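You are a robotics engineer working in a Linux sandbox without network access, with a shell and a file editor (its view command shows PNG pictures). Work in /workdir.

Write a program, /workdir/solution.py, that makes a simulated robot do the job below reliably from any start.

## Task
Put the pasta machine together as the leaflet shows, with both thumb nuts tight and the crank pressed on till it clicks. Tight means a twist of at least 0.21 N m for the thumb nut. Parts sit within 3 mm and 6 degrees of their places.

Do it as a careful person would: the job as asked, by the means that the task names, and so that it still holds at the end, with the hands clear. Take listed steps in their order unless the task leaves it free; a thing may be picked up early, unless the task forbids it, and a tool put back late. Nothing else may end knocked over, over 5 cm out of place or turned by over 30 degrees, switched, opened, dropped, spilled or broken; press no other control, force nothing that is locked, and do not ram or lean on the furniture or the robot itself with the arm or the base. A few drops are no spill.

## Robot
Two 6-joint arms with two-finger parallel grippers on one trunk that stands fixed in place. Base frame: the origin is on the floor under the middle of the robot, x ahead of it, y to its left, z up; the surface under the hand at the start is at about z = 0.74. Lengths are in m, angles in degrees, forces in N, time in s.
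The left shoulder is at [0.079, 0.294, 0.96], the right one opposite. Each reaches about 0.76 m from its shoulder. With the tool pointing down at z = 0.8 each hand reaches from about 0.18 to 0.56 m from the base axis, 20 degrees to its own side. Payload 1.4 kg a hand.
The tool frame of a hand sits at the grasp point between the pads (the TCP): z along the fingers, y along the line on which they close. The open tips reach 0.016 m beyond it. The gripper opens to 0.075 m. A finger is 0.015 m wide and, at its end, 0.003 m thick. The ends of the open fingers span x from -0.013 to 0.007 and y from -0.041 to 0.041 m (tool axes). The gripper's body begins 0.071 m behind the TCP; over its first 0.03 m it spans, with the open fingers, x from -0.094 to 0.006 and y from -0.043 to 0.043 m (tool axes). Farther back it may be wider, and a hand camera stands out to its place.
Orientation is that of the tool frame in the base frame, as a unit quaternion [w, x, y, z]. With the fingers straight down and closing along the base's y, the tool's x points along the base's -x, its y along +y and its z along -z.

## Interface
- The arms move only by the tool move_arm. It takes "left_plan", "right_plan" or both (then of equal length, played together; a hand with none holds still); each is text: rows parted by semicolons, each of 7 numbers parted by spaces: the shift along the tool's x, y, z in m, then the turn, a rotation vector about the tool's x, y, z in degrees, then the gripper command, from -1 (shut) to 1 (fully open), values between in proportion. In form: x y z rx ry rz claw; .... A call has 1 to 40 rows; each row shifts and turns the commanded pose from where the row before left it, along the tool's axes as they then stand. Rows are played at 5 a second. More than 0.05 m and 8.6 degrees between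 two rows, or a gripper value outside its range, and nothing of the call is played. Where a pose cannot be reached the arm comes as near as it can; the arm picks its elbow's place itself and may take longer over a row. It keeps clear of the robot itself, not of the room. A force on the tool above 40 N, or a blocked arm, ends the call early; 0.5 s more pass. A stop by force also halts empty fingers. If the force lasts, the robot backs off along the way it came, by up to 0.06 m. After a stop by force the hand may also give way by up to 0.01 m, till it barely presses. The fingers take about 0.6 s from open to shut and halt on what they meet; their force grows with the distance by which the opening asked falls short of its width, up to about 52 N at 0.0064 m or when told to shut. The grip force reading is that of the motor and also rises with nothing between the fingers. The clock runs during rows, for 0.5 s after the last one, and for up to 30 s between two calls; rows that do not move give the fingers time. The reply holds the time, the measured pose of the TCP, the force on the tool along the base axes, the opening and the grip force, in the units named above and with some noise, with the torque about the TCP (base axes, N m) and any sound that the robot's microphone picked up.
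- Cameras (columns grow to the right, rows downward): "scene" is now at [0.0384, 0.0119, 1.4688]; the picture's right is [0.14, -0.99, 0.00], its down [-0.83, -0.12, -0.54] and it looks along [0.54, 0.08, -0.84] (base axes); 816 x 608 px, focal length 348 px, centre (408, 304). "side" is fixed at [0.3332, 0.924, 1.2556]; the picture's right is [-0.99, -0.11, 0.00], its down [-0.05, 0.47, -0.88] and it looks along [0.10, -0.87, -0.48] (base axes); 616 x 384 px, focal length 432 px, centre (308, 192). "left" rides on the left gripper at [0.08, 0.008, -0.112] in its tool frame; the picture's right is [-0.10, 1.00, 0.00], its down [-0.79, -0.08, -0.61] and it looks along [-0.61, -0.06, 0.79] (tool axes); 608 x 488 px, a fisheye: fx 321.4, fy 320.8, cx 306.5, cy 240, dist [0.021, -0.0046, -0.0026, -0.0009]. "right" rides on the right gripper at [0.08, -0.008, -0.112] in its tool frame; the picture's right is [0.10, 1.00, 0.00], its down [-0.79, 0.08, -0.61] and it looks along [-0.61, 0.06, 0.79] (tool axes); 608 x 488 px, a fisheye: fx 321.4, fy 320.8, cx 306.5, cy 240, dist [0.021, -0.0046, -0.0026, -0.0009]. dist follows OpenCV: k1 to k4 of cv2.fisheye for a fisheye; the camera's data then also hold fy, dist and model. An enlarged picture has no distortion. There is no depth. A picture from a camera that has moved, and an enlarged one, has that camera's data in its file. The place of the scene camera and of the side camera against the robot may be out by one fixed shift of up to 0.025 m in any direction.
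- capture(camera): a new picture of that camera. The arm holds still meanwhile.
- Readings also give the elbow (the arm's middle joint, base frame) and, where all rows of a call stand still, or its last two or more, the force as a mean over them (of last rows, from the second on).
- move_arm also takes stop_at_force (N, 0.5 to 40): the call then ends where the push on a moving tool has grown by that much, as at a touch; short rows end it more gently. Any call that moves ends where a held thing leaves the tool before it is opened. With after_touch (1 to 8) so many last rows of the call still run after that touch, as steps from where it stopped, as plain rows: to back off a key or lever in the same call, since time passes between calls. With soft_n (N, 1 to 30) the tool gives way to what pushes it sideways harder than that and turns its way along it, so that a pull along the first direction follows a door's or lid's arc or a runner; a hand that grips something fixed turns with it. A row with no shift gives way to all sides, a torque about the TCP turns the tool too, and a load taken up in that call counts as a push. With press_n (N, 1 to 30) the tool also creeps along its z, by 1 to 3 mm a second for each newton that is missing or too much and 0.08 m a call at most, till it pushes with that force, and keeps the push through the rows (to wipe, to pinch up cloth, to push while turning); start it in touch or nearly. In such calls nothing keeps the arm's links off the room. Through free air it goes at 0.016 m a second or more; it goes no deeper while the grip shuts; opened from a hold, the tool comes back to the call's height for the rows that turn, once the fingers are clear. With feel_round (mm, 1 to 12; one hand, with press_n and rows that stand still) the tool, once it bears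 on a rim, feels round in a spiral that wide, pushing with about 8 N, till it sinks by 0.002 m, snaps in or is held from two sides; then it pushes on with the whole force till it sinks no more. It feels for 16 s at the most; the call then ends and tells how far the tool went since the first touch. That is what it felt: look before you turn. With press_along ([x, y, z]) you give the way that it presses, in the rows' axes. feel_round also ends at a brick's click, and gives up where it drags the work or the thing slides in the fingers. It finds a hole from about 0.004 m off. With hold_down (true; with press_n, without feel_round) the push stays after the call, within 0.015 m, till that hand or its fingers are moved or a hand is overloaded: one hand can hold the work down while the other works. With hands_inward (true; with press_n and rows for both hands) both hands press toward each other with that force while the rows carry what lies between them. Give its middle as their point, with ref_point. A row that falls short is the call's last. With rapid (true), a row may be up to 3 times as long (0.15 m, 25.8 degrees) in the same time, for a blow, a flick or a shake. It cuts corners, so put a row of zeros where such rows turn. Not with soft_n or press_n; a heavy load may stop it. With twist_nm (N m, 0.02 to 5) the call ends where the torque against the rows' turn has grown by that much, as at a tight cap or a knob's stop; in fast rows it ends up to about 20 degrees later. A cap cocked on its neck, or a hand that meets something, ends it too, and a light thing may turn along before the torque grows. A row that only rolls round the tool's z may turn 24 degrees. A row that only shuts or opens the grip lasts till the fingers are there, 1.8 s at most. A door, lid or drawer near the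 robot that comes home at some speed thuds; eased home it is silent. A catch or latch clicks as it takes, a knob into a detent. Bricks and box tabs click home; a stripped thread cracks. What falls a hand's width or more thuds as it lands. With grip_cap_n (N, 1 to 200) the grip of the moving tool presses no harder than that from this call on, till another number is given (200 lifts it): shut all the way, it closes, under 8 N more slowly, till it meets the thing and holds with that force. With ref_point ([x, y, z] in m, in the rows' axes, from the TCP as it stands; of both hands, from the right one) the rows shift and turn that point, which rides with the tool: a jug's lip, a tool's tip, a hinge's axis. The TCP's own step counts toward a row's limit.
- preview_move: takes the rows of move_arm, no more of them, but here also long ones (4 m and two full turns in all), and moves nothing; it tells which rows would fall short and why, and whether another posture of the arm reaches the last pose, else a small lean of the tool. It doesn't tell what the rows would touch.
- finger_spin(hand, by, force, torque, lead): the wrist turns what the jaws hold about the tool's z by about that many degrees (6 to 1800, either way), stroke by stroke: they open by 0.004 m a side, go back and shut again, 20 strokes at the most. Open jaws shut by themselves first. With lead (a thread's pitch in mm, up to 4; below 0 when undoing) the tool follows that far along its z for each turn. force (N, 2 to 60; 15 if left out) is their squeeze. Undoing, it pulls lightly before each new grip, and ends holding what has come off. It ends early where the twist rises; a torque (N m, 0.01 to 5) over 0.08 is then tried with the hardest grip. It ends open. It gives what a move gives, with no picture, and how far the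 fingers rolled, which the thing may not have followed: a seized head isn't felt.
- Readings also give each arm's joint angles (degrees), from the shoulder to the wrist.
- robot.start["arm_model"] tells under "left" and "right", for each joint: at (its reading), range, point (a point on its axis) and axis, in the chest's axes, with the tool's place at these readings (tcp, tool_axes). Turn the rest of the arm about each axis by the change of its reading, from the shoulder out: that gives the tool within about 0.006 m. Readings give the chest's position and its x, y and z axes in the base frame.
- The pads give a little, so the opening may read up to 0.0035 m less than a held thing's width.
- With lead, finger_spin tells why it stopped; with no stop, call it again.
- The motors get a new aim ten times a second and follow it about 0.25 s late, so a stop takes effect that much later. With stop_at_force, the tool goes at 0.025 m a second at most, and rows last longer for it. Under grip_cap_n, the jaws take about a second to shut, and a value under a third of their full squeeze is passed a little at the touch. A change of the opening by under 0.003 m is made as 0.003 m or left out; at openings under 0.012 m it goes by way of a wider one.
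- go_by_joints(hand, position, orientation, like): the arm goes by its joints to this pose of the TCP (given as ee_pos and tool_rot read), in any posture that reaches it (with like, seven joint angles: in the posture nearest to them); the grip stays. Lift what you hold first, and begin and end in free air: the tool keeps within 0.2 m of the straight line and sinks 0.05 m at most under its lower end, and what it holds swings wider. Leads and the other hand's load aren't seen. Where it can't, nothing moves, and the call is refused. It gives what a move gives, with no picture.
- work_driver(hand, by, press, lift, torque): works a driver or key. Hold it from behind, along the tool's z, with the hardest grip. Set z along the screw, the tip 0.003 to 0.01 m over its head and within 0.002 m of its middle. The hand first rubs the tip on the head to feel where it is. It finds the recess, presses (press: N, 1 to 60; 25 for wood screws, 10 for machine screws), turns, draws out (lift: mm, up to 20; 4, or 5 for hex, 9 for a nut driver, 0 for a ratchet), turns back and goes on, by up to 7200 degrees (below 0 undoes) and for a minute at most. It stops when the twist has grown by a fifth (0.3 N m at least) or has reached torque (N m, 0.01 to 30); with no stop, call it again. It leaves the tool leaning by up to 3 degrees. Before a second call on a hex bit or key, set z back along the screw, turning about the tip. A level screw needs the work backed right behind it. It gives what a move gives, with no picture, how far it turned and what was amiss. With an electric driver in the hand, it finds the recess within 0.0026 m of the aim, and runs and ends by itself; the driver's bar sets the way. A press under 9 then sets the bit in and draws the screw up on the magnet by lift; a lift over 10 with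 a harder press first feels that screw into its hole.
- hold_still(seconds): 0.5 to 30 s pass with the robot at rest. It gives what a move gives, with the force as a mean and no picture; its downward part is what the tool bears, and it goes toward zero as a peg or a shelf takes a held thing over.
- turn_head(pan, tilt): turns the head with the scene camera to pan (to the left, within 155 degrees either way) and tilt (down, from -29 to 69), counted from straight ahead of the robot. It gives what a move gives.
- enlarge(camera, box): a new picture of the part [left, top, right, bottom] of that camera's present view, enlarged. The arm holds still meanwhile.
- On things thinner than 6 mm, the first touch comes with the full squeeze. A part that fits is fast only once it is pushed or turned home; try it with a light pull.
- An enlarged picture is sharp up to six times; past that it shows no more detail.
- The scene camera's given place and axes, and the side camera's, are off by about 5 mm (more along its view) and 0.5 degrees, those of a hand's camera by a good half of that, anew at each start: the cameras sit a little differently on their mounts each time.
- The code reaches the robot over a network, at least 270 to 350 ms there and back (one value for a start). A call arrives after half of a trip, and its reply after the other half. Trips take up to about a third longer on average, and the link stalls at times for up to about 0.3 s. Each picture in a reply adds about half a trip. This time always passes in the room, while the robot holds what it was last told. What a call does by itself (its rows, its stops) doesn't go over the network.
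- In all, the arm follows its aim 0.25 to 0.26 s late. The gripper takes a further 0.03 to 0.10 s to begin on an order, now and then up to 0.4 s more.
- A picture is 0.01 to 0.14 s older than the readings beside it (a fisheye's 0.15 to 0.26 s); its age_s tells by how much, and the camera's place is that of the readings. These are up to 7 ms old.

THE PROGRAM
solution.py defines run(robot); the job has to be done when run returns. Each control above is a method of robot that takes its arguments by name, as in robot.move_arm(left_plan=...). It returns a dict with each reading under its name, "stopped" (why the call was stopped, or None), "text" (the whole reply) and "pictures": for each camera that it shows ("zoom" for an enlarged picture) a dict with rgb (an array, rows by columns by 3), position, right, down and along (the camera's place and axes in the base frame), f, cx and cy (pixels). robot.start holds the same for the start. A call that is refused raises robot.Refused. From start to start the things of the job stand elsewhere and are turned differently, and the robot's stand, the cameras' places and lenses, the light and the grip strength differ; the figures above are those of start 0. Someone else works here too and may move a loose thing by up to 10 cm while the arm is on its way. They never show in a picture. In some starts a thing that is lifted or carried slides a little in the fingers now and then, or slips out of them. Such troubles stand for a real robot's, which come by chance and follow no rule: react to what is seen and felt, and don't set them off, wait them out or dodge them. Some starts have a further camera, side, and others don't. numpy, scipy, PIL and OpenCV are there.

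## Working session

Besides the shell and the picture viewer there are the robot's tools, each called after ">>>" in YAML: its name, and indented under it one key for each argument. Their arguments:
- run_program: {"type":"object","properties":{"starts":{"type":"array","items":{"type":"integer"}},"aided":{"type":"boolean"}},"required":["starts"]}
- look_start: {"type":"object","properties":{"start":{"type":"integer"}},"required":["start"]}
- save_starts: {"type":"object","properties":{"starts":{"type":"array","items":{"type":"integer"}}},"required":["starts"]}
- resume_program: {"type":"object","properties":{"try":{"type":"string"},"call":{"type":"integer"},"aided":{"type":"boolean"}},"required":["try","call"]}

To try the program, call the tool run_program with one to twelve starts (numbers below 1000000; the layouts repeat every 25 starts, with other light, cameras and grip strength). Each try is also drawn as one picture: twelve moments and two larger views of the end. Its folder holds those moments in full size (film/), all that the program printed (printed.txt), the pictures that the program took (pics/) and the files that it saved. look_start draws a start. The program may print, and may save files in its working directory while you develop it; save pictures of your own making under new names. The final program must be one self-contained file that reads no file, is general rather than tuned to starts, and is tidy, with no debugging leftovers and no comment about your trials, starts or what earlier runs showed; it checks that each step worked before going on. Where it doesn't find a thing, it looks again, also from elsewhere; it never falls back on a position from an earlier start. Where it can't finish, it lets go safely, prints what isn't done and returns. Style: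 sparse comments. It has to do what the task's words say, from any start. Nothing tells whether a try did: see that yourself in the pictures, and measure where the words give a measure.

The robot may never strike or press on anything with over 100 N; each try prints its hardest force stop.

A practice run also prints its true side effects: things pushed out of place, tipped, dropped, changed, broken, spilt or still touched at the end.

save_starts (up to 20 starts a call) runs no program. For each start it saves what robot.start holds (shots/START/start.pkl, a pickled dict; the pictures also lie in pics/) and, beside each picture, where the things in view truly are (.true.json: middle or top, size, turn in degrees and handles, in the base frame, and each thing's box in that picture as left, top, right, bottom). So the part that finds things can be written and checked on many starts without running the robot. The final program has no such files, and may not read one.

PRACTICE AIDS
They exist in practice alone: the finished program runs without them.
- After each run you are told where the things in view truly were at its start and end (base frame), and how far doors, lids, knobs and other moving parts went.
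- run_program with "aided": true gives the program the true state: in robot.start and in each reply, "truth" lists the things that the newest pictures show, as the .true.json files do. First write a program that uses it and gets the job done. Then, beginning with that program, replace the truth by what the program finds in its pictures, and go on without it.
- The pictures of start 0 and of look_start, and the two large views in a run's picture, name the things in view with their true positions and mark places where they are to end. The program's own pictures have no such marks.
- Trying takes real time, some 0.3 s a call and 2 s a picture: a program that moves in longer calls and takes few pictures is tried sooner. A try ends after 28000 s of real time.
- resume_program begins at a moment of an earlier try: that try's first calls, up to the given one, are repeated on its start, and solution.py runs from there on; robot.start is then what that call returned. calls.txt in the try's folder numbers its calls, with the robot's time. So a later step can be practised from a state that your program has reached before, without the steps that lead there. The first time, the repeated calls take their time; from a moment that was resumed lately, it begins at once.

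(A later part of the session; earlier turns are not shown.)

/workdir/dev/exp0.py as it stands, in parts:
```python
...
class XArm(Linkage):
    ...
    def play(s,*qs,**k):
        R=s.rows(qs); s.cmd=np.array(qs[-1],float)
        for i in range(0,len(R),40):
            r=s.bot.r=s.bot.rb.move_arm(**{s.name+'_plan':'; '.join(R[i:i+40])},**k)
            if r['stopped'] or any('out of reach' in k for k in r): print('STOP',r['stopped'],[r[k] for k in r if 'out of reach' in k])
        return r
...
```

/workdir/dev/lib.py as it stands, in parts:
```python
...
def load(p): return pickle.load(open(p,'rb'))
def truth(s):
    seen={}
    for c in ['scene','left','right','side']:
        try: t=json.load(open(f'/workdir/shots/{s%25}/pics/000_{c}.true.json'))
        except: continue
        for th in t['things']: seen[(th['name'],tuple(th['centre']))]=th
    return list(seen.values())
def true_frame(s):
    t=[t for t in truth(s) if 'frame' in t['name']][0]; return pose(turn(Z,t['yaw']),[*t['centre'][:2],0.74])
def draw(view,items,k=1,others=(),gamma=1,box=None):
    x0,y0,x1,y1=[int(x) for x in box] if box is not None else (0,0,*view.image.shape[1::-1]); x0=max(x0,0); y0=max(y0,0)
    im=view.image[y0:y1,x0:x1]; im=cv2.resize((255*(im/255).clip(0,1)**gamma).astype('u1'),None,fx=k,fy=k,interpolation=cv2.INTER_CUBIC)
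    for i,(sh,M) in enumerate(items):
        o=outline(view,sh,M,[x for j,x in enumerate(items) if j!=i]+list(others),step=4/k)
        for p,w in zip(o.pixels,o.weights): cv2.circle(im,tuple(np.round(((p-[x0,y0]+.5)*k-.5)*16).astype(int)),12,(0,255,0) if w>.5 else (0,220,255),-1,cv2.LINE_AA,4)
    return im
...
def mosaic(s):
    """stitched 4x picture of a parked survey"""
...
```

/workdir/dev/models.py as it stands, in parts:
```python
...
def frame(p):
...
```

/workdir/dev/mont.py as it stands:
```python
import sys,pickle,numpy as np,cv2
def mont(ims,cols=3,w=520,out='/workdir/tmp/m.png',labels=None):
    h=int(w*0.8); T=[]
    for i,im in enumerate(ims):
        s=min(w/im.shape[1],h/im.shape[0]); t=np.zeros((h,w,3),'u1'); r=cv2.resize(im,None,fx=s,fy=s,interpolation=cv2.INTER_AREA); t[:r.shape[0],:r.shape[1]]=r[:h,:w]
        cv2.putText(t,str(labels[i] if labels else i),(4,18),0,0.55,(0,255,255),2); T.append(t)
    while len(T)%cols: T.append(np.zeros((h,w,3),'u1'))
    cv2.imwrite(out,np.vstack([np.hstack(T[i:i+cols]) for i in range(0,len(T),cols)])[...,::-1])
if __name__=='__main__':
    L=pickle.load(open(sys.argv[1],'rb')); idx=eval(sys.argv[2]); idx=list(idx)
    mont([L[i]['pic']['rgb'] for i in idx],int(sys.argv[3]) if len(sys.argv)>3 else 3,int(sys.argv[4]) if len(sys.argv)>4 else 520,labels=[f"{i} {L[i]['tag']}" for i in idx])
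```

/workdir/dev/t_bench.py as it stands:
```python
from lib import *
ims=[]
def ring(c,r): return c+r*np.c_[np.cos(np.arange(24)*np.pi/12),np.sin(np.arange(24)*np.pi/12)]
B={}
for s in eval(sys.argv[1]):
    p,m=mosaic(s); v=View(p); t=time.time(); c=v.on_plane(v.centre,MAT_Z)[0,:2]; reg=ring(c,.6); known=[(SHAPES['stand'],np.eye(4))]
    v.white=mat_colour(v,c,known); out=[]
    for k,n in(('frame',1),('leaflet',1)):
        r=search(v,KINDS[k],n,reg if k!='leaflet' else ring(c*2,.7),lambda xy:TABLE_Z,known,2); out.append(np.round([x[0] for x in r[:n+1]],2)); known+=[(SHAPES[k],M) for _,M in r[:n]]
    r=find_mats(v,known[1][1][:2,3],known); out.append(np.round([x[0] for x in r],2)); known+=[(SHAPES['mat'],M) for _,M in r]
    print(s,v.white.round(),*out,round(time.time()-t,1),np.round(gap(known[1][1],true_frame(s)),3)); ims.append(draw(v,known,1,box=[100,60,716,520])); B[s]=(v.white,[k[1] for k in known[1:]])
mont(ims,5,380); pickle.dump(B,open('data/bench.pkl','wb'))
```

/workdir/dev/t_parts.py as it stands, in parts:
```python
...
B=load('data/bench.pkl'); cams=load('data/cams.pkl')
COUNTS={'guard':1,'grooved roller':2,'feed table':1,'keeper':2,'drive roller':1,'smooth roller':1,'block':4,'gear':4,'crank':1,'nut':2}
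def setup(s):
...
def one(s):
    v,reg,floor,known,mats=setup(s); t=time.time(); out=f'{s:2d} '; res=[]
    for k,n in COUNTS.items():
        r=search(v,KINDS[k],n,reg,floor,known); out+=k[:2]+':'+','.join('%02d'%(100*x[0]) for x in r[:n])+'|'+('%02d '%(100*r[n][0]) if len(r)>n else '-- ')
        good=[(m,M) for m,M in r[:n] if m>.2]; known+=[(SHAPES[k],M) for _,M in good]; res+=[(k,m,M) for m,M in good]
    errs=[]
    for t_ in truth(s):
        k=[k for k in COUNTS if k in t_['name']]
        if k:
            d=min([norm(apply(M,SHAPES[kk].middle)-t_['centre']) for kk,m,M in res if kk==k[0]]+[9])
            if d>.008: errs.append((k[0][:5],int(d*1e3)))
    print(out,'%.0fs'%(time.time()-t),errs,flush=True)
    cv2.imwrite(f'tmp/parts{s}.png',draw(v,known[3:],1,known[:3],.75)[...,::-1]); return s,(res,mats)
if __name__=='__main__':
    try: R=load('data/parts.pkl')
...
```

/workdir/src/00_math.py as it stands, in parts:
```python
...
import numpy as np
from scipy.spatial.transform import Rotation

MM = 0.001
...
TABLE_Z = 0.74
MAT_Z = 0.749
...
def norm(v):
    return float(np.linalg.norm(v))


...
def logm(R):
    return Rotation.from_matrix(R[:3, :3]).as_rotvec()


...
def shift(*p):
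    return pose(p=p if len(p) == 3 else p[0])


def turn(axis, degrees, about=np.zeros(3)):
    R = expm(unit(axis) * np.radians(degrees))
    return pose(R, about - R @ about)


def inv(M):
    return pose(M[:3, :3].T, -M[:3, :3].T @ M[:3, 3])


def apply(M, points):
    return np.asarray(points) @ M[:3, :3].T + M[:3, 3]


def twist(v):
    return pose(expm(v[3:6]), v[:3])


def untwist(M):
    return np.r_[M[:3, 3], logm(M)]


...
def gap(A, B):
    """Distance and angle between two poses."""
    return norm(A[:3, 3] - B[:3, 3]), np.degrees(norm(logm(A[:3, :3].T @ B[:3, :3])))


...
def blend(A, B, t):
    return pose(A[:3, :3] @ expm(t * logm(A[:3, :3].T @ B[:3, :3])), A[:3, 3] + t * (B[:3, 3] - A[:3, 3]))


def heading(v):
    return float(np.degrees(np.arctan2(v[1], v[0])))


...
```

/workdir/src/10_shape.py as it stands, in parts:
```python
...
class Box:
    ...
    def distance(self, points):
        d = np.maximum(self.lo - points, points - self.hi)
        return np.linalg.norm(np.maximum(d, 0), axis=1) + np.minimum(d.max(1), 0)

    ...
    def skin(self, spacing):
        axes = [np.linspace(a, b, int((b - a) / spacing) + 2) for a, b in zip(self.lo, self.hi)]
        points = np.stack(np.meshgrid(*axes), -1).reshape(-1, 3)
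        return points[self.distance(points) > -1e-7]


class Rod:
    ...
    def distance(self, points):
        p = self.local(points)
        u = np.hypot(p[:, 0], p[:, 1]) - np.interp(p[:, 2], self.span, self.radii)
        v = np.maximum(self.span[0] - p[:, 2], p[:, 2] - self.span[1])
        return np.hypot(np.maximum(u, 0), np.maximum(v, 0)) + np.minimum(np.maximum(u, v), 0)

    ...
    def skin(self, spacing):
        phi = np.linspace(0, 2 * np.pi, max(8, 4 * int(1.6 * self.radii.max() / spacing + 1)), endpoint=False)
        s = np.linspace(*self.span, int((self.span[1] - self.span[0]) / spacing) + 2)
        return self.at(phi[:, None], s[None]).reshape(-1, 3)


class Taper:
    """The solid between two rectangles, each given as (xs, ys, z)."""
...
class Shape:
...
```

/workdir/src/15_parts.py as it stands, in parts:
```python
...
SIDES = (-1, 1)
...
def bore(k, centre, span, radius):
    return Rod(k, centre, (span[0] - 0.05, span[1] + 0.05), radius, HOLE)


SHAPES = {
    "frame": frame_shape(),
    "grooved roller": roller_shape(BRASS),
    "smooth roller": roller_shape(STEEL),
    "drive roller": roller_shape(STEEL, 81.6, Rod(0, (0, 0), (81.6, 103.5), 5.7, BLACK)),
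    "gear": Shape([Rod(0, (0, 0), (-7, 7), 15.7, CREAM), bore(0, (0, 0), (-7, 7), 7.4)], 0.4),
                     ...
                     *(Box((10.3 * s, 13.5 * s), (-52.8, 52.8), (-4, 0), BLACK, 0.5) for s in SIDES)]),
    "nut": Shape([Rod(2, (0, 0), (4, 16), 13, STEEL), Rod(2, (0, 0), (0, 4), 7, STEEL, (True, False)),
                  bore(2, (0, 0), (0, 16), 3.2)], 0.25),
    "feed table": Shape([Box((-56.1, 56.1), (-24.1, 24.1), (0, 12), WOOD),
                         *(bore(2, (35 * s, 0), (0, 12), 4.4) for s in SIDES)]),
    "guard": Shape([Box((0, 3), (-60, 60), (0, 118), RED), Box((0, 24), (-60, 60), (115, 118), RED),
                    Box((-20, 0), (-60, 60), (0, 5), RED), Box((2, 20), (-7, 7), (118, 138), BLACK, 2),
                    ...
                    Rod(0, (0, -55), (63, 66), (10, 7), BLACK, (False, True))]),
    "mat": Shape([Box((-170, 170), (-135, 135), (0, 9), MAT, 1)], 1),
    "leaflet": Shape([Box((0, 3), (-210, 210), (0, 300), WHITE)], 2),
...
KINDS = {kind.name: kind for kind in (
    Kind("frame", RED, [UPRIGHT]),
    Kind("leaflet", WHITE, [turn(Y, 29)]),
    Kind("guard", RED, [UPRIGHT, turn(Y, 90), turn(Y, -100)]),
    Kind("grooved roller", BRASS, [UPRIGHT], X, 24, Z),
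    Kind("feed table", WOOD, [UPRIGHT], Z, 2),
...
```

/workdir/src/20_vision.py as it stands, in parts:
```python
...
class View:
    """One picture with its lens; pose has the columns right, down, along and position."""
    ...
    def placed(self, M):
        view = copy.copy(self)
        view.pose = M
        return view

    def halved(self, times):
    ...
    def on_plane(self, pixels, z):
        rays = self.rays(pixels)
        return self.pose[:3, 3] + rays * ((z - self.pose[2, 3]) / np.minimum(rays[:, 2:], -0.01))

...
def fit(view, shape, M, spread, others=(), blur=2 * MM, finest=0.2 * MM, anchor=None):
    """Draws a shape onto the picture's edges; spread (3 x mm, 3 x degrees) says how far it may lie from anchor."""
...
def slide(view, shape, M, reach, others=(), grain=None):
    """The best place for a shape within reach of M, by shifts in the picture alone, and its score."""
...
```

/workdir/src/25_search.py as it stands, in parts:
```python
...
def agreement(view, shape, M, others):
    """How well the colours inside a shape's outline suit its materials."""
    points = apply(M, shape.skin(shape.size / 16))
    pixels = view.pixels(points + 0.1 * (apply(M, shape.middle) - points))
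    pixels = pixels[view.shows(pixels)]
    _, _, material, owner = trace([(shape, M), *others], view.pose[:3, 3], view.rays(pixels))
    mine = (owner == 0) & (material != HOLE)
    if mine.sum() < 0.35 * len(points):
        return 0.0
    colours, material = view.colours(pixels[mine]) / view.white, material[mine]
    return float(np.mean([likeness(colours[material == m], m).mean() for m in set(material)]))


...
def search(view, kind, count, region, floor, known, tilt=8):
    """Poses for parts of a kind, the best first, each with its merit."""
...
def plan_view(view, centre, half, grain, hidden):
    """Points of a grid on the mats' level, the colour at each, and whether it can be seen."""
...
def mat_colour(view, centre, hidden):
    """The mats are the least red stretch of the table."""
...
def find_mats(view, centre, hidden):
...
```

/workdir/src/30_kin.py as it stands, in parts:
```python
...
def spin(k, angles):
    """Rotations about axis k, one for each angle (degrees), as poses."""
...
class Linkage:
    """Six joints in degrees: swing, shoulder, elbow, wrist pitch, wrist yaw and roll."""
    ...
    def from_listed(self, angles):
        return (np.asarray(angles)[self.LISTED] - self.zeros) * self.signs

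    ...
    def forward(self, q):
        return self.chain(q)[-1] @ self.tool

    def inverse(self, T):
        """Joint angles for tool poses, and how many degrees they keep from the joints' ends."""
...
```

View /workdir/tmp/m.png

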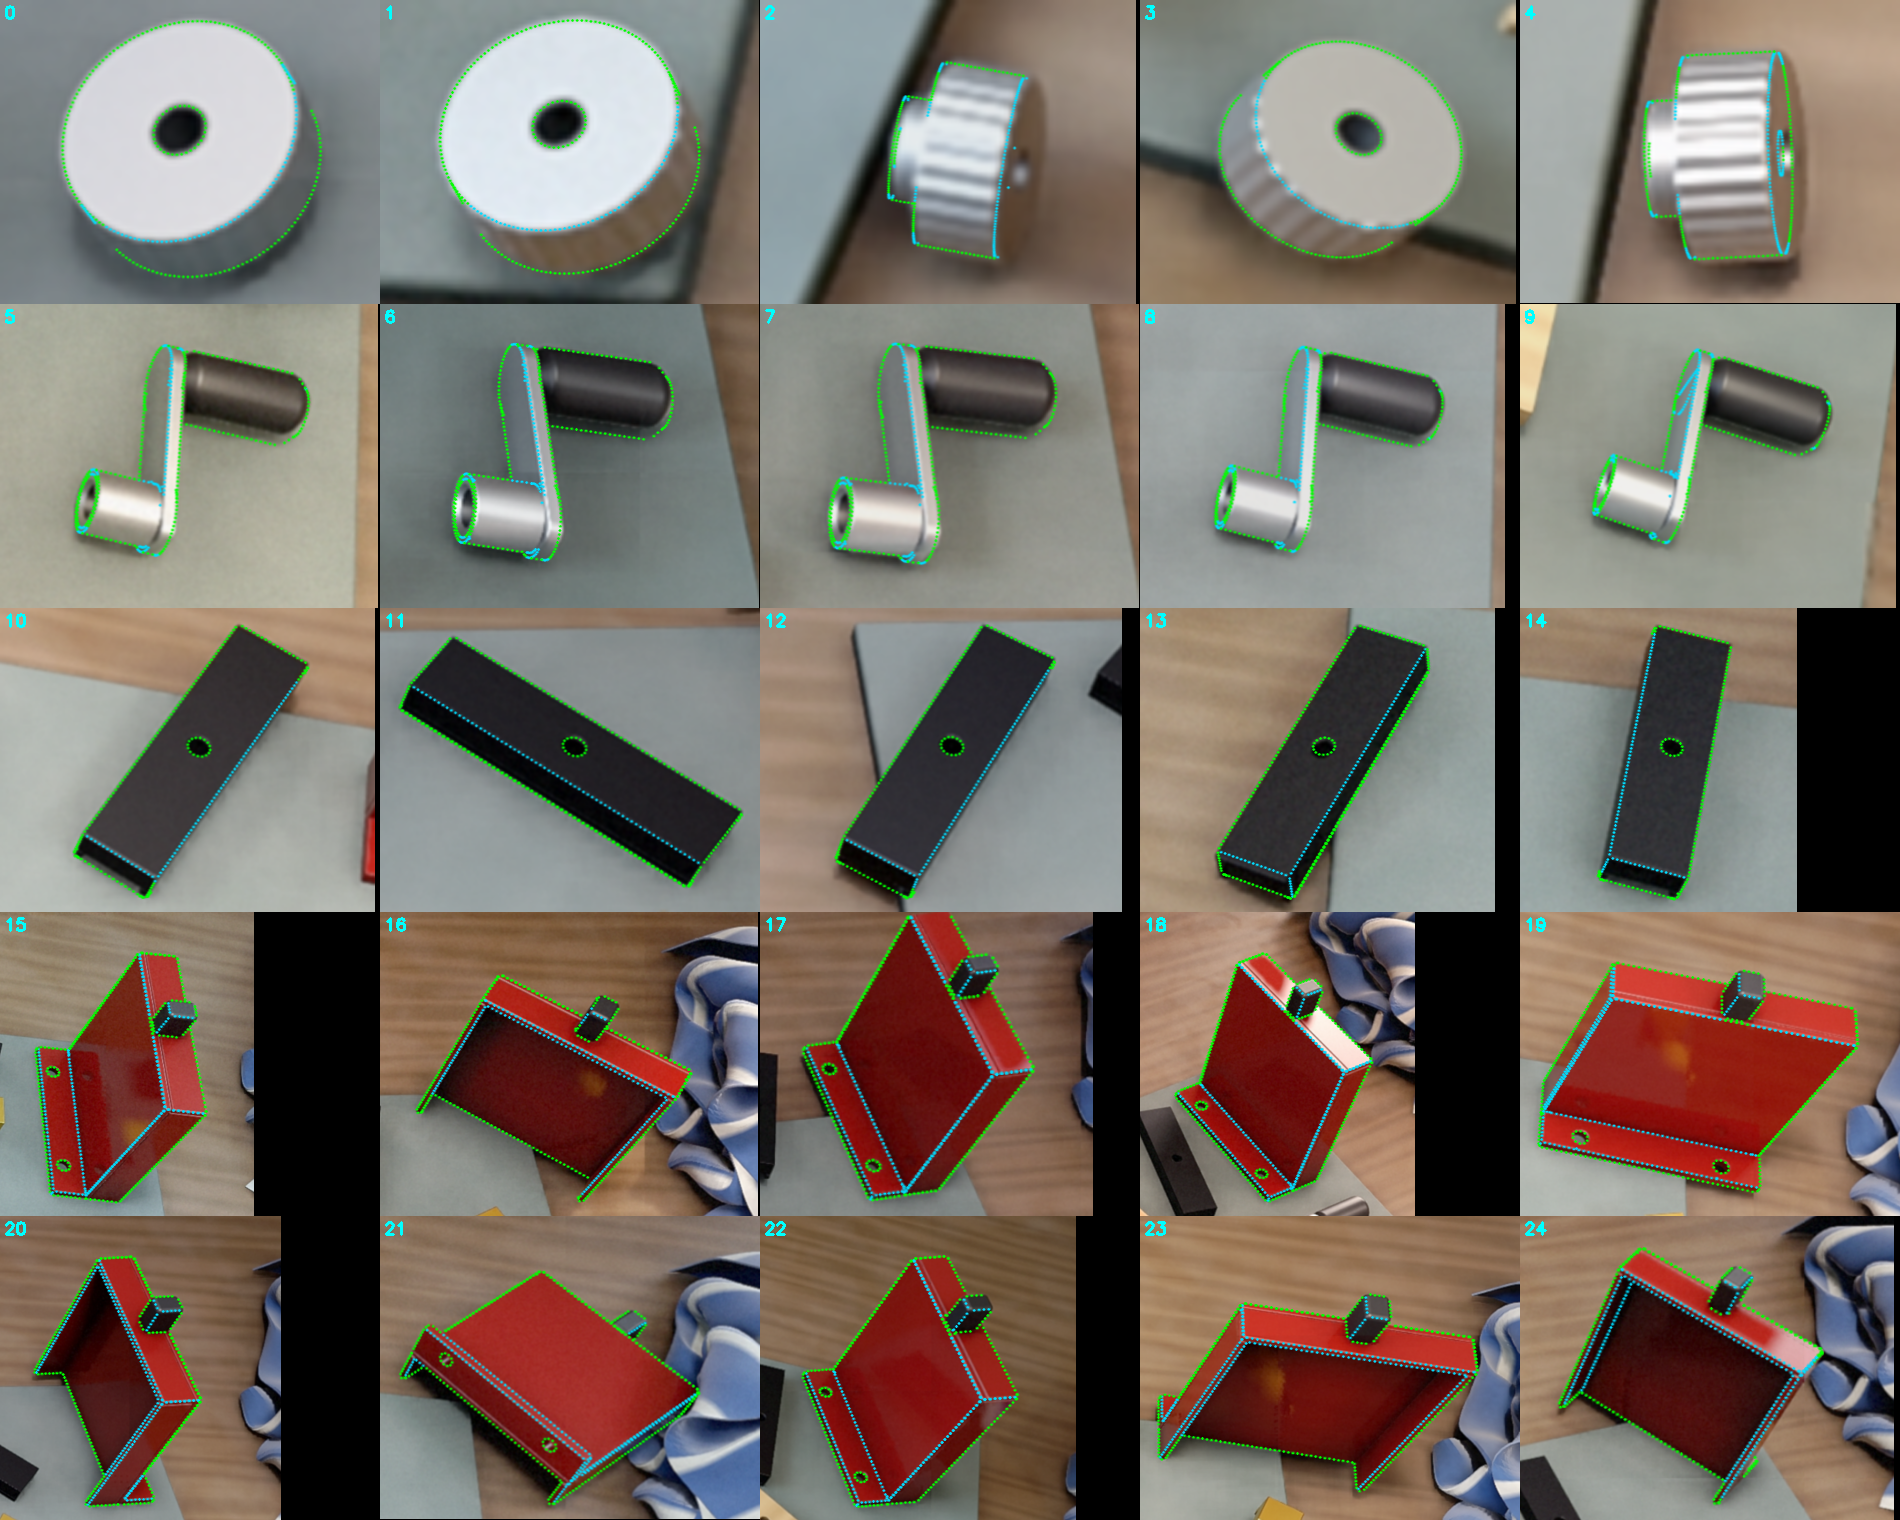

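```bash
cd /workdir
python3 - <<'E'
s=open('/workdir/src/15_parts.py').read()
a=s.index('    "nut": Shape'); b=s.index('    "feed table": Shape')
s=s[:a]+'''    "nut": Shape([Rod(2, (0, 0), (4.8, 16.8), 13.6, STEEL), Rod(2, (0, 0), (0, 4.8), 7.7, STEEL, (True, False)),
                  bore(2, (0, 0), (0, 16.8), 3.1)], 0.25),
'''+s[b:]
a=s.index('    "guard": Shape'); b=s.index('    "mat": Shape')
s=s[:a]+'''    "guard": Shape([Box((0, 3.7), (-60.3, 60.3), (0, 118.5), RED), Box((0, 24.2), (-60.3, 60.3), (114.8, 118.5), RED),
                    Box((-21.7, 0), (-60.3, 60.3), (0, 5.7), RED), Box((0.4, 17.1), (-6.5, 6.5), (118.5, 140), BLACK, 2),
                    *(Box((0, 24.2), (56.6 * s, 60.3 * s), (0, 118.5), RED) for s in SIDES),
                    *(bore(2, (-12.5, 40 * s), (0, 5.7), 4.4) for s in SIDES)]),
    "crank": Shape([Rod(0, (0, 0), (0, 20.3), 10.9, STEEL), bore(0, (0, 0), (0, 2), 7.5),
                    Box((20.3, 25), (-11, 11), (-52, 0), STEEL),
                    *(Rod(0, (0, z), (20.3, 25), 11, STEEL) for z in (0, -52)),
                    Rod(0, (0, -52), (25, 29), (8, 11), BLACK, (False, False)),
                    Rod(0, (0, -52), (29, 63), 11, BLACK, (False, False)),
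                    Rod(0, (0, -52), (63, 67), (11, 7), BLACK, (False, True))]),
'''+s[b:]
open('/workdir/src/15_parts.py','w').write(s)
s=open('/workdir/src/25_search.py').read()
s=s.replace("    mine = (owner == 0) & (material != HOLE)\n","    mine = (owner == 0) & (material != HOLE)\n")
open('/workdir/src/25_search.py','w').write(s)
E
cat > src/35_hand.py <<'E'
# ---------------------------------------------------------------- the hand's shape

FINGER_SECTIONS = ((16, -7, 3), (-10, -29, 7), (-40, -58, 17), (-55, -94, 22), (-72, -94, 22))
PALM = [Box((-94, 7), (-43, 43), (-101, -69), HAND), Rod(2, (-44, 0), (-140, -101), 33, HAND),
        Box((-85, -3), (-42, 42), (-205, -135), HAND)]
CAMERA = [Box((70, 110), (-24, 24), (-137, -96), HAND), Box((-15, 75), (-8, 8), (-130, -110), HAND)]
FULL_GAP = 75 * MM


def finger(inner, side=1, extra=0):
    rings = [((back - extra, 6.5 + extra), sorted([side * (inner - extra / 2), side * (inner + thick + extra)]),
              z + extra * (z > 0)) for z, back, thick in FINGER_SECTIONS]
    return [Taper(a, b, HAND) for a, b in zip(rings, rings[1:])]


def hand_shape(opening):
    """The hand as it hides things from its camera, a little larger than life."""
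    return Shape(PALM + [solid for side in SIDES for solid in finger(opening / MM / 2, side, 2)])


class Field:
    """Distances from some solids, tabulated."""

    def __init__(self, solids, grain, reach):
        shape = Shape(solids)
        self.lo, self.grain = shape.lo - reach, grain
        grid = np.stack(np.meshgrid(*map(np.arange, self.lo, shape.hi + reach, [grain] * 3), indexing="ij"), -1)
        self.table = np.float32([shape.distance(layer.reshape(-1, 3)).reshape(layer.shape[:2]) for layer in grid])

    def __call__(self, *coordinates):
        index = [np.clip((c - lo) / self.grain + 0.5, 0, n - 1).astype(np.int32)
                 for c, lo, n in zip(coordinates, self.lo.tolist(), self.table.shape)]
        return self.table[tuple(index)]


FINGER_FIELD, BODY_FIELD = Field(finger(0), MM, 30 * MM), Field(PALM + CAMERA, 3 * MM, 40 * MM)


def in_tool(tools, points):
    tools, points = np.float32(tools), np.float32(points)
    return tools[:, :3, :3].transpose(0, 2, 1) @ (points.T[None] - tools[:, :3, 3:])


def clearance(tools, narrow, wide, points):
    """How near the points come to the hand at each tool pose, with its opening between narrow and wide."""
    room = np.full(len(tools), 0.03)
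    narrow, wide = (np.broadcast_to(np.float32(v) / 2, len(tools))[:, None] for v in (narrow, wide))
    for i in range(0, len(tools) if len(points) else 0, 40):
        part = slice(i, i + 40)
        x, y, z = in_tool(tools[part], points).transpose(1, 0, 2)
        out = np.abs(y) - np.clip(np.abs(y), narrow[part], wide[part])
        room[part] = np.minimum(FINGER_FIELD(x, out, z).min(1), BODY_FIELD(x, y, z).min(1) - 3 * MM)
    return room


def extremes(tools, wide):
    """The hand's outermost points at each tool pose; the first eight are the finger tips'."""
    tips = np.array([(x, s * y, z, s) for z, back, thick in (FINGER_SECTIONS[0], FINGER_SECTIONS[3])
                     for x in (back, 6.5) for y in (0, thick) for s in SIDES])
    rest = np.vstack([Shape([solid]).corners for solid in (PALM[0], PALM[2], CAMERA[0])])
    local = np.vstack([tips[:, :3] * MM, rest]) + np.multiply.outer(
        np.broadcast_to(wide, len(tools)) / 2, np.outer(np.r_[tips[:, 3], np.zeros(len(rest))], Y))
    return local @ tools[:, :3, :3].transpose(0, 2, 1) + tools[:, None, :3, 3]
E
python3 - <<'E'
import sys,time; sys.path.insert(0,'/workdir/dev'); t=time.time()
from lib import *
print(time.time()-t, FINGER_FIELD.table.shape, BODY_FIELD.table.shape)
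st=load('/workdir/shots/0/start.pkl'); L=Linkage(st,'left'); print(L.low,L.high,L.base); L=Linkage(st,'right'); print(L.low,L.high,L.base)
print([k for k in st]); print({k:(v if k!='rgb' else v.shape) for k,v in st['pictures']['left'].items()})
l=load('/workdir/runs/012_start6/log.pkl'); print(len(l), l[5]['r'])
E
cat runs/012_start6/calls.txt | head -8 | cut -c1-200
```

```text
0.9536068439483643 (161, 82, 149) (95, 56, 72)
[-173.  -88.  -88.  -88.  -88. -118.] [148. 118.  85.  88.  88. 118.] [0.06 0.3  0.96]
[-148.  -88.  -88.  -88.  -88. -118.] [173. 118.  85.  88.  88. 118.] [ 0.06 -0.3   0.96]
['stopped', 'text', 'time', 'left_ee_pos', 'left_tool_rot', 'left_ft_force', 'left_ft_torque', 'left_finger_gap', 'left_finger_force', 'left_joint angles', 'left_elbow', 'right_ee_pos', 'right_tool_rot', 'right_ft_force', 'right_ft_torque', 'right_finger_gap', 'right_finger_force', 'right_joint angles', 'right_elbow', 'chest position', 'chest axes', 'head pan, tilt', 'pictures', 'arm_model']
{'position': array([0.2584, 0.215 , 1.0976]), 'right': array([0.096 , 0.9954, 0.0046]), 'down': array([ 0.7827, -0.0783,  0.6175]), 'along': array([ 0.615 , -0.0557, -0.7866]), 'f': 321.4, 'cx': 306.5, 'cy': 240.0, 'fy': 320.8, 'dist': array([ 0.021 , -0.0046, -0.0026, -0.0009]), 'model': 'fisheye', 'age_s': 0.196, 'rgb': (488, 608, 3)}
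160 {'stopped': None, 'time': 7.8, 'left_ee_pos': [0.3819, 0.1993, 0.9703], 'left_tool_rot': [0.006, 0.174, 0.985, 0.001], 'left_ft_force': [-0.8, 0.0, -1.1], 'left_ft_torque': [0.05, -0.05, 0.01], 'left_finger_gap': 0.075, 'left_finger_force': 0.0, 'left_joint angles': [17.7, 23.9, 0.0, 77.7, 77.8, 90.2, -2.3], 'left_elbow': [0.181, 0.2611, 1.201], 'right_ee_pos': [0.3116, -0.1248, 0.9866], 'right_tool_rot': [0.006, -0.001, 1.0, 0.0], 'right_ft_force': [0.4, 0.3, -0.3], 'right_ft_torque': [0.0, -0.01, 0.01], 'right_finger_gap': 0.075, 'right_finger_force': 0.2, 'right_joint angles': [30.9, 15.2, 0.0, 85.7, 78.6, 90.4, 30.8], 'right_elbow': [0.137, -0.2539, 1.2148], "left joints allow a turn about the tool's z of": [120.0, -120.0], 'chest position': [-0.0, -0.0001, 0.9601], 'chest axes': [[1.0, 0.0, 0.0], [0.0, 1.0, 0.0], [0.0, 0.0, 1.0]], 'head pan, tilt': [7.4, 60.3]}
1 1.3 s move_arm
2 2.4 s move_arm
3 3.4 s move_arm
4 4.5 s move_arm
5 5.7 s move_arm
6 6.8 s move_arm
7 7.8 s move_arm
8 8.9 s move_arm
```

```bash
cd /workdir; cat > src/40_arm.py <<'E'
# ---------------------------------------------------------------- moving and looking

class Trouble(Exception):
    """A move or a check has failed; the step may be tried again."""


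class Link:
    def __init__(self, robot):
        self.robot, self.reading = robot, dict(robot.start)

    def call(self, control, **arguments):
        reply = getattr(self.robot, control)(**arguments)
        self.reading.update({key: value for key, value in reply.items() if key != "pictures"})
        return reply

    def picture(self, camera, box=None):
        if box is None:
            return self.call("capture", camera=camera)["pictures"][camera]
        return self.call("enlarge", camera=camera, box=[int(v) for v in box])["pictures"]["zoom"]


class Arm(Linkage):
    """An arm with its calibration: a shift of the base, joint offsets, and the camera's seat on the hand."""

    SPREAD = np.r_[[0.012] * 3, [1.5] * 3, [4] * 3, [0.0025] * 3, [0.006] * 3]
    PLAY, STICK = 0.15, 0.2

    def __init__(self, link, name):
        super().__init__(link.robot.start, name)
        self.link, self.name = link, name
        self.errors, self.calibrated = np.zeros(15), False
        self.read = self.reading()
        self.command, self.sag, self.way, self.slack = self.read.copy(), np.zeros(6), np.zeros(6), 0.0
        self.lens = View(link.robot.start["pictures"][name])
        self.mount = inv(self.forward(self.read)) @ self.lens.pose
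        self.white, self.claw, self.load = np.float32([120, 125, 120]), 1.0, None

    def value(self, key):
        return np.array(self.link.reading[f"{self.name}_{key}"])

    def reading(self):
        """The joint angles, sharpened by the tool's pose, which is read more finely."""
        q = self.from_listed(self.value("joint angles"))
        T = pose(Rotation.from_quat(np.roll(self.value("tool_rot"), -1)).as_matrix(), self.value("ee_pos"))
        back, weights = inv(self.forward(q)), np.repeat([1e4, 1e3], 3)
        J = np.array([untwist(back @ A) * weights / 0.01 for A in self.forward(q + 0.01 * np.eye(6))]).T
        return q + np.linalg.solve(J.T @ J + np.eye(6) / 0.04 ** 2, J.T @ (untwist(back @ T) * weights))

    def update(self):
        before, self.read = self.read, self.reading()
        self.slack = float(np.clip(self.slack - (self.read - before)[0], -self.PLAY, self.PLAY))

    @property
    def q(self):
        return self.read + self.slack * np.eye(6)[0]

    @property
    def opening(self):
        return float(self.value("finger_gap"))

    def tool_at(self, q, errors=None):
        errors = self.errors if errors is None else errors
        return shift(errors[:3]) @ self.forward(q + errors[3:9])

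    def camera_at(self, q, errors=None):
        errors = self.errors if errors is None else errors
        return self.tool_at(q, errors) @ self.mount @ twist(errors[9:])

    @property
    def pose(self):
        return self.tool_at(self.q)

    def solve(self, T):
        q, margin = self.inverse(shift(-self.errors[:3]) @ T)
        q = q - self.errors[3:9]
        return q, np.where(margin > -90, self.margin(q), -90)

    def rows(self, commands):
        rows, last = [], self.command
        for q in commands:
            for n in itertools.count(1):
                poses = self.forward(np.linspace(last, q, n + 1))
                steps = np.array([untwist(inv(A) @ B) for A, B in zip(poses, poses[1:])])
                steps[:, 3:] = np.degrees(steps[:, 3:])
                if np.all(np.linalg.norm(steps.reshape(-1, 2, 3), axis=2) < (0.045, 8.3)):
                    break
            rows += [" ".join(f"{v:.6f}" for v in (*step, self.claw)) for step in steps]
            last = q
        return rows

    def play(self, commands, **options):
        """Plays commanded joint angles, and tells why that was cut short, if it was."""
        rows = self.rows(commands)
        self.command = np.array(commands[-1])
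        for first in range(0, len(rows), 40):
            reply = self.link.call("move_arm", **{f"{self.name}_plan": "; ".join(rows[first:first + 40])}, **options)
            self.update()
            stopped = reply["stopped"] or next((key for key in reply if "out of reach" in key), None)
            if stopped:
                self.command, self.way = self.read + self.sag, np.zeros(6)
                return stopped
        return None

    def follow(self, path, **options):
        """Takes the joints along a path, leading each by its sag and its friction."""
        commands, last = [], self.command - self.sag - self.lead()
        for q in path:
            self.way = np.where(np.abs(q - last) > 0.04, np.sign(q - last), self.way)
            commands.append(q + self.sag + self.lead())
            last = q
        return self.play(commands, **options)

    def lead(self):
        return self.way * (self.STICK + self.PLAY * np.eye(6)[0])

    def joints(self, poses):
        q, margin = self.solve(np.asarray(poses))
        if np.min(margin) < 0.5:
            raise Trouble(f"out of the {self.name} arm's reach")
        return q

    def straight(self, T, step=0.02, start=None):
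        """Joint angles along the straight way to a pose."""
        start = self.pose if start is None else start
        distance, degrees = gap(start, T)
        n = int(max(distance / step, degrees / 7)) + 1
        return self.joints([blend(start, T, (i + 1) / n) for i in range(n)])

    def run(self, path, within=2 * MM, tries=3):
        """Follows a path through free air and corrects the end by the readings."""
        goal = path[-1]
        for _ in range(tries):
            stopped = self.follow(path)
            if stopped:
                raise Trouble(f"the {self.name} arm was stopped: {stopped}")
            miss = self.command - self.lead() - self.q - self.sag
            self.sag = self.sag + np.clip(miss, -3, 3) * np.where(np.abs(miss) > 0.3, 1, 0.7)
            distance, degrees = gap(self.pose, self.tool_at(goal))
            if distance < within and degrees < 0.6 + 300 * within:
                return
            self.way = np.where(np.abs(miss) > 0.08, np.sign(miss), self.way)
            self.command, path = self.command, [goal]

    def go(self, T, within=2 * MM, step=0.02, tries=3):
        self.run(self.straight(T, step), within, tries)

    def grip(self, opening, **options):
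        self.claw = float(np.clip(2 * opening / FULL_GAP - 1, -1, 1))
        self.play([self.command], **options)

    def look(self, points=None):
        """A picture from the hand, enlarged round some points, and the hand as it stands in it."""
        box = None
        if points is not None:
            pixels = self.lens.placed(self.camera_at(self.q)).pixels(points)
            size = np.array(self.lens.image.shape[1::-1])
            middle = np.clip((pixels.min(0) + pixels.max(0)) / 2, 70, size - 70)
            half = np.clip(np.ptp(pixels, axis=0) / 2 + 8, 55, 190)
            box = [*np.maximum(middle - half, 0), *np.minimum(middle + half, size)]
        picture = self.link.picture(self.name, box)
        self.update()
        return View(picture, self.white).placed(self.camera_at(self.q)), (hand_shape(self.opening), self.pose)

    def calibrate(self, sights, shape, F):
        """Fits the errors to sights of a shape at pose F: joint angles with its pose as the camera saw it."""
        def residuals(scaled):
            rows = [scaled]
            for q, seen in sights:
                M = self.camera_at(q, scaled * self.SPREAD) @ seen
                rows += [(apply(M, shape.middle) - apply(F, shape.middle)) / (0.8 * MM), logm(M @ inv(F)) / 0.003]
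            return np.concatenate(rows)

        best = least_squares(residuals, self.errors / self.SPREAD, loss="soft_l1", f_scale=2.5)
        self.errors = best.x * self.SPREAD
        return best.fun[15:].reshape(-1, 6)
E
sed -i 's/^from scipy.spatial.transform import Rotation/from scipy.optimize import least_squares\nfrom scipy.sparse import coo_matrix, csgraph\nfrom scipy.spatial.transform import Rotation/' src/00_math.py
python3 - <<'E'
s=open('/workdir/src/40_arm.py').read()
a=s.index('    def follow('); b=s.index('    def lead(')
s=s[:a]+'''    def follow(self, path, **options):
        """Takes the joints along a path, leading each by its sag and its friction."""
        commands, last = [], self.q
        for q in path:
            self.way = np.where(np.abs(q - last) > 0.06, np.sign(q - last), self.way)
            commands.append(q + self.sag + self.lead())
            last = q
        return self.play(commands, **options)

'''+s[b:]
s=s.replace('''            miss = self.command - self.lead() - self.q - self.sag
''','''            miss = goal - self.q
''').replace('''            self.way = np.where(np.abs(miss) > 0.08, np.sign(miss), self.way)
            self.command, path = self.command, [goal]
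''','''            path = [goal]
''')
open('/workdir/src/40_arm.py','w').write(s)
s=open('/workdir/src/20_vision.py').read()
s+='''

def refine(view, shape, M, spread, others=(), reach=8 * MM, blur=1.5 * MM):
    """Fits a shape from where it is expected and from the best place nearby, and keeps the better."""
    starts = (M, slide(view, shape, M, reach, others)[0])
    return max((fit(view, shape, start, spread, others, blur, anchor=M) for start in starts), key=lambda f: f.evidence)
'''
open('/workdir/src/20_vision.py','w').write(s)
E
cat > src/50_scene.py <<'E'
# ---------------------------------------------------------------- what is where

PARTS = {"guard": 1, "grooved roller": 2, "feed table": 1, "keeper": 2, "drive roller": 1, "smooth roller": 1,
         "block": 4, "gear": 4, "crank": 1, "nut": 2}
FRAME, STAND = SHAPES["frame"], (SHAPES["stand"], np.eye(4))


class Part:
    """A part at a pose; once it is fitted, seat is its pose in the frame."""

    def __init__(self, kind, M, merit=1.0):
        self.kind, self.pose, self.merit, self.seat = kind, M, merit, None

    @property
    def body(self):
        return self.kind.shape, self.pose

    @property
    def middle(self):
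        return apply(self.pose, self.kind.shape.middle)


def circle(centre, radius):
    return centre[:2] + radius * spin(2, np.arange(0, 360, 15))[:, :2, 0]


def levelled(M):
    return pose(turn(Z, heading(M[:3, 0])), (*M[:2, 3], TABLE_Z))


def stitch(link, picture, low, high, zoom=4):
    """One sharp picture of a box in the scene camera's view, made of enlarged tiles."""
    size = np.array(picture["rgb"].shape[1::-1])
    low, high = np.maximum(low, 0).astype(int), np.minimum(high, size).astype(int)
    image = cv2.resize(picture["rgb"][low[1]:high[1], low[0]:high[0]], None, fx=zoom, fy=zoom)
    whole = {"rgb": image, "f": zoom * picture["f"], "cx": zoom * (picture["cx"] - low[0]),
             "cy": zoom * (picture["cy"] - low[1]), **{k: picture[k] for k in ("position", "right", "down", "along")}}
    base, cuts = image.copy(), [np.linspace(a, b, int(np.ceil((b - a) * 3.6 / n)) + 1) for a, b, n in zip(low, high, size)]
    for (left, right), (top, bottom) in itertools.product(*(zip(c, c[1:]) for c in cuts)):
        tile = link.picture("scene", np.clip([left - 1, top - 1, right + 1, bottom + 1], 0, np.tile(size, 2)))
        k = whole["f"] / tile["f"]
        A = np.c_[k * np.eye(2), [whole[c] - 0.5 - k * (tile[c] - 0.5) for c in ("cx", "cy")]]
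        under = cv2.warpAffine(base, A, tile["rgb"].shape[1::-1], flags=cv2.WARP_INVERSE_MAP, borderMode=cv2.BORDER_REPLICATE)
        gain = np.median(((under[::4, ::4] + 1.0) / (tile["rgb"][::4, ::4] + 1.0)).reshape(-1, 3), 0)
        cv2.warpAffine(np.uint8(np.clip(tile["rgb"] * gain, 0, 255)), A, image.shape[1::-1], image,
                       cv2.INTER_LINEAR, cv2.BORDER_TRANSPARENT)
    return whole


class Scene:
    def __init__(self):
        self.frame, self.eye, self.white, self.bench, self.region = [None] * 5
        self.mats, self.fixtures, self.parts, self.phantoms = [], [STAND], [], []
        self.cloth, self.spots = np.zeros((0, 3)), []

    def floor(self, xy):
        xy = np.asarray(xy)[..., :2]
        on = [np.all(np.abs((xy - M[:2, 3]) @ M[:2, :2]) < SHAPES["mat"].hi[:2], axis=-1) for M in self.mats]
        return np.where(np.any(on, axis=0), MAT_Z, TABLE_Z)

    def set_frame(self, F):
        self.frame = levelled(F)
        for part in self.fitted():
            part.pose = self.frame @ part.seat

    def fitted(self):
        return [part for part in self.parts if part.seat is not None]

    def loose(self, kind=None):
        return [part for part in self.parts if part.seat is None and kind in (None, part.kind)]

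    def bodies(self, *without):
        return [(FRAME, self.frame), *self.fixtures, *(part.body for part in self.parts if part not in without)]

    def points(self, centre, *without, near=0.075, far=0.27):
        """Points on everything round a place: dense near it, sparse farther off."""
        return gather(self.bodies(*without), centre, near, far, self.cloth)

    def find_bench(self, picture):
        """Finds the frame, the leaflet and the mats in a picture from the head."""
        view = View(picture)
        centre = view.on_plane(view.centre, MAT_Z)[0, :2]
        view.white = self.white = mat_colour(view, centre, [STAND])
        frames = search(view, KINDS["frame"], 1, circle(centre, 0.6), lambda xy: TABLE_Z, [STAND], 2)
        if not frames or frames[0][0] < 0.25:
            return False
        self.frame, self.fixtures = levelled(frames[0][1]), [STAND]
        leaflets = search(view, KINDS["leaflet"], 1, circle(2 * centre, 0.7), lambda xy: TABLE_Z, self.bodies(), 2)
        self.fixtures += [(SHAPES["leaflet"], M) for merit, M in leaflets[:1] if merit > 0.4]
        mats = find_mats(view, self.frame[:2, 3], self.bodies())
        self.mats = sorted((M for _, M in mats), key=lambda M: heading(M[:3, 3]))
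        self.bench = turn(Z, heading(self.mats[1][:3, 3] - self.mats[0][:3, 3]) - 90)
        self.region = self.outline((0.06, 0.15), 0.15)
        return min(score for score, _ in mats) > 0.8

    def outline(self, before, beyond):
        """The rectangle round both mats, widened on its near and right sides and on the other two."""
        corners = np.vstack([apply(inv(self.bench) @ M, SHAPES["mat"].corners) for M in self.mats])[:, :2]
        (x0, y0), (x1, y1) = corners.min(0) - before, corners.max(0) + beyond
        return np.array([(x0, y0), (x1, y0), (x1, y1), (x0, y1)]) @ self.bench[:2, :2].T

    def level(self, view):
        """Sets the head camera right by the frame, which stands flat on the table."""
        found = refine(view, FRAME, self.frame, (15, 15, 15, 1, 1, 2), self.fixtures, 0.02, 4 * MM).pose
        self.frame = levelled(found)
        self.eye = self.frame @ inv(found) @ view.pose
        right = view.placed(self.eye)

        def carried(shape, M, blur):
            pixel = view.pixels(apply(M, shape.middle))
            M = shift(right.on_plane(pixel, apply(levelled(M) @ inv(pose(turn(Z, heading(M[:3, 0])), M[:3, 3])) @ M,
                                                  shape.middle)[2])[0] - apply(M, shape.middle)) @ M
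            return fit(right, shape, M, (4, 4, 0.3, 0.2, 0.2, 1), [STAND, (FRAME, self.frame)], blur).pose

        self.mats = [levelled(carried(SHAPES["mat"], M, 3 * MM)) for M in self.mats]
        self.fixtures[1:] = [(shape, carried(shape, M, 5 * MM)) for shape, M in self.fixtures[1:]]

    def survey(self, link):
        """Finds the frame and the loose parts anew; the arms have to be out of the way."""
        picture = link.picture("scene")
        view = View(picture)
        pixels = view.pixels(np.c_[np.tile(self.region, (2, 1)), np.repeat([TABLE_Z, TABLE_Z + 0.1], 4)])
        view = View(stitch(link, picture, pixels.min(0), pixels.max(0)), self.white)
        self.read(view)

    def read(self, view):
        if self.eye is None:
            self.level(view)
        view, self.parts = view.placed(self.eye), self.fitted()
        self.sight_frame(view)
        for name, count in PARTS.items():
            self.collect(view, KINDS[name], count - sum(part.kind.name == name for part in self.parts), self.region)
        self.map_table(view)

    def sight_frame(self, view):
        others = [*self.fixtures, *(part.body for part in self.fitted())]
        found = refine(view, FRAME, self.frame, (20, 20, 0.5, 0.2, 0.2, 8), others, 0.03, 4 * MM)
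        if found.support < 0.35:
            frames = search(view, KINDS["frame"], 1, self.region, lambda xy: TABLE_Z, self.fixtures, 1)
            found = found._replace(pose=frames[0][1]) if frames and frames[0][0] > 0.2 else found
        self.set_frame(found.pose)

    def collect(self, view, kind, count, region, others=()):
        if count <= 0:
            return []
        known = [*self.bodies(), *others]
        parts = [Part(kind, M, merit) for merit, M in search(view, kind, count, region, self.floor, known) if merit > 0.17]
        parts = [part for part in parts if not any(
            kind is other and norm(part.middle - place) < 0.012 for other, place in self.phantoms)][:count]
        self.parts += parts
        return parts

    def map_table(self, view):
        """Notes where the cloth lies, and bare level spots on which a part may be put down."""
        grain, small = 2 * MM, view.halved(2)
        points, colours, seen = plan_view(small, self.region.mean(0), 0.7, grain, self.bodies())
        inside = [np.all(np.cross(np.roll(ring, -1, 0) - ring, points[..., None, :2] - ring) > 0, axis=-1)
                  for ring in (self.outline(0.3, 0.35), self.outline(-0.005, 0))]
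        logs = np.log(colours / view.white + 0.1)
        blue = (seen & inside[0] & (logs[..., 2] - logs[..., 0] > 0.4))[::4, ::4]
        self.cloth = np.vstack([points[::4, ::4][blue] + height * Z for height in (0.005, 0.025)])
        busy = np.abs(cv2.GaussianBlur(logs, (0, 0), 0.8) - cv2.GaussianBlur(logs, (0, 0), 4)).max(2) > 0.13
        step = cv2.morphologyEx(np.float32(self.floor(points)), cv2.MORPH_GRADIENT, np.ones((3, 3))) > MM
        room = cv2.distanceTransform(np.uint8(seen & inside[1] & ~busy & ~step), cv2.DIST_L2, 5) * grain
        self.spots = []
        while room.max() > 0.02 and len(self.spots) < 40:
            peak = np.unravel_index(room.argmax(), room.shape)
            self.spots.append((points[peak][:2], float(room[peak])))
            cv2.circle(room, (int(peak[1]), int(peak[0])), int(0.06 / grain), 0, -1)


def gather(bodies, centre, near, far, extra=np.zeros((0, 3))):
    found = [extra[np.linalg.norm(extra - centre, axis=1) < far]]
    for shape, M in bodies:
        distance = shape.bound.distance(apply(inv(M), [centre]))[0]
        for spacing, low, high in ((3 * MM, 0, near), (10 * MM, near, far)):
            if distance < high:
                points = apply(M, shape.skin(spacing * (1 + (shape.size > 0.4))))
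                distances = np.linalg.norm(points - centre, axis=1)
                found.append(points[(distances >= low) & (distances < high) & (points[:, 2] > TABLE_Z + MM)])
    return np.vstack(found)
E
python3 - <<'E'
s=open('/workdir/src/50_scene.py').read()
a=s.index("        def carried("); b=s.index("        self.mats = [levelled(carried")
s=s[:a]+'''        def carried(shape, M, blur):
            M = pose(M, right.on_plane(view.pixels(M[:3, 3]), TABLE_Z)[0])
            return fit(right, shape, M, (4, 4, 0.3, 0.2, 0.2, 1), [STAND, (FRAME, self.frame)], blur).pose

'''+s[b:]
s=s.replace('''        inside = [np.all(np.cross(np.roll(ring, -1, 0) - ring, points[..., None, :2] - ring) > 0, axis=-1)
                  for ring in (self.outline(0.3, 0.35), self.outline(-0.005, 0))]
''','''        inside = [within(ring, points) for ring in (self.outline((0, 0.35), 0.3), self.outline(-0.005, 0))]
''')
s=s.replace('''def levelled(M):''','''def within(ring, points):
    """Whether points lie in a convex polygon that runs anticlockwise."""
    inward = (np.roll(ring, -1, 0) - ring) @ [[0, 1], [-1, 0]]
    return np.all(points[..., :2] @ inward.T > (ring * inward).sum(1), axis=-1)


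def levelled(M):''')
open('/workdir/src/50_scene.py','w').write(s)
E
cat > dev/t_scene.py <<'E'
from lib import *
from multiprocessing import Pool
cv2.setNumThreads(1)
def one(s):
    p,m=mosaic(s); sc=Scene(); t=time.time(); ok=sc.find_bench(p); v=View(m,sc.white)
    px=v.pixels(np.c_[np.tile(sc.region,(2,1)),np.repeat([TABLE_Z,TABLE_Z+.1],4)]); lo=np.maximum(px.min(0),0).astype(int)//16*16; hi=px.max(0).astype(int)
    v.image=v.image[lo[1]:hi[1],lo[0]:hi[0]].copy(); v.centre=v.centre-lo; sc.read(v); v=v.placed(sc.eye); C=true_frame(s)@inv(sc.frame); errs=[]; worst=0
    for t_ in truth(s):
        k=[k for k in PARTS if k in t_['name']]
        if k:
            d=min([norm(apply(C,p.middle)-t_['centre']) for p in sc.parts if p.kind.name==k[0]]+[9])
            if d>.009: errs.append((k[0][:5],int(d*1e3)))
            else: worst=max(worst,d)
    print(s,ok,len(sc.parts),len(sc.spots),len(sc.cloth),'%.0fs'%(time.time()-t),((sc.frame-true_frame(s))[:2,3]*1e3).round(),round(worst*1e3,1),errs,flush=True)
    im=draw(v,[p.body for p in sc.parts]+[(SHAPES['mat'],M) for M in sc.mats],1,[(FRAME,sc.frame)]+sc.fixtures,.75)
    for xy,r in sc.spots: cv2.polylines(im,[v.pixels(np.c_[circle(xy,r),[MAT_Z]*24]).astype('i4')],True,(255,0,255),2)
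    for q in v.pixels(sc.cloth[:len(sc.cloth)//2]): cv2.circle(im,tuple(q.astype(int)),2,(255,255,0),-1)
    cv2.imwrite(f'tmp/parts{s}.png',im[...,::-1]); pickle.dump(sc,open(f'data/scene{s}.pkl','wb'))
if __name__=='__main__': Pool(2).map(one,eval(sys.argv[1]),1)
E
cat >> dev/lib.py <<'E'
import copyreg
def _kind(n): return KINDS[n]
def _shape(n): return SHAPES[n]
copyreg.pickle(Kind,lambda k:(_kind,(k.name,)))
def _red_shape(s):
    for n,x in SHAPES.items():
        if x is s: return _shape,(n,)
    return Shape,(s.solids,s.roughness/MM)
copyreg.pickle(Shape,_red_shape)
def sheet(files,cols=2,w=1000,h=520):
    ims=[cv2.resize(cv2.imread(f),(w,h),interpolation=cv2.INTER_AREA) for f in files]
    while len(ims)%cols: ims.append(ims[0]*0)
    cv2.imwrite('/workdir/tmp/m.png',np.vstack([np.hstack(ims[i:i+cols]) for i in range(0,len(ims),cols)]))
E
python3 dev/t_scene.py "[s for s in range(25) if s not in (4,23)]"; cd dev; python3 -c "
from lib import *
sheet([f'../tmp/parts{s}.png' for s in (10,13,15,19)])"
```

```text
0 True 19 26 368 18s [-3.  3.] 6.3 []
1 True 19 26 400 19s [12. -7.] 4.9 []
3 True 19 23 284 19s [-3.  6.] 4.3 []
2 True 19 27 336 20s [15. -5.] 4.8 []
6 True 19 26 398 17s [ 4. 12.] 5.4 []
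5 True 19 25 292 20s [ 9. -8.] 6.0 []
7 True 19 26 416 18s [-5. -3.] 7.9 []
8 True 19 24 402 20s [8. 8.] 5.3 []
9 True 19 26 336 18s [-1. 12.] 5.3 []
10 True 19 23 258 24s [-3.  1.] 5.3 [('gear', 233), ('gear', 181), ('gear', 129), ('gear', 77)]
11 True 19 26 334 19s [-0.  3.] 3.5 []
12 True 19 20 418 21s [3. 2.] 4.7 []
13 True 18 23 408 19s [11. -4.] 4.3 [('block', 80)]
14 True 19 26 490 20s [ 3. -0.] 5.5 []
15 True 18 21 400 31s [12.  2.] 5.3 [('block', 127)]
16 True 19 23 356 22s [ 2. -0.] 3.8 []
17 True 19 24 420 20s [9. 2.] 4.9 []
18 True 19 28 412 19s [12. -2.] 8.2 []
19 True 19 21 410 17s [ 9. -3.] 7.7 [('gear', 50)]
20 True 19 31 384 20s [ 8. -1.] 3.3 []
21 True 19 25 430 21s [  8. -13.] 6.0 []
22 True 19 25 364 18s [ 1. -6.] 4.1 [('keepe', 9)]
24 True 19 18 512 12s [ 7. -2.] 4.9 []
```

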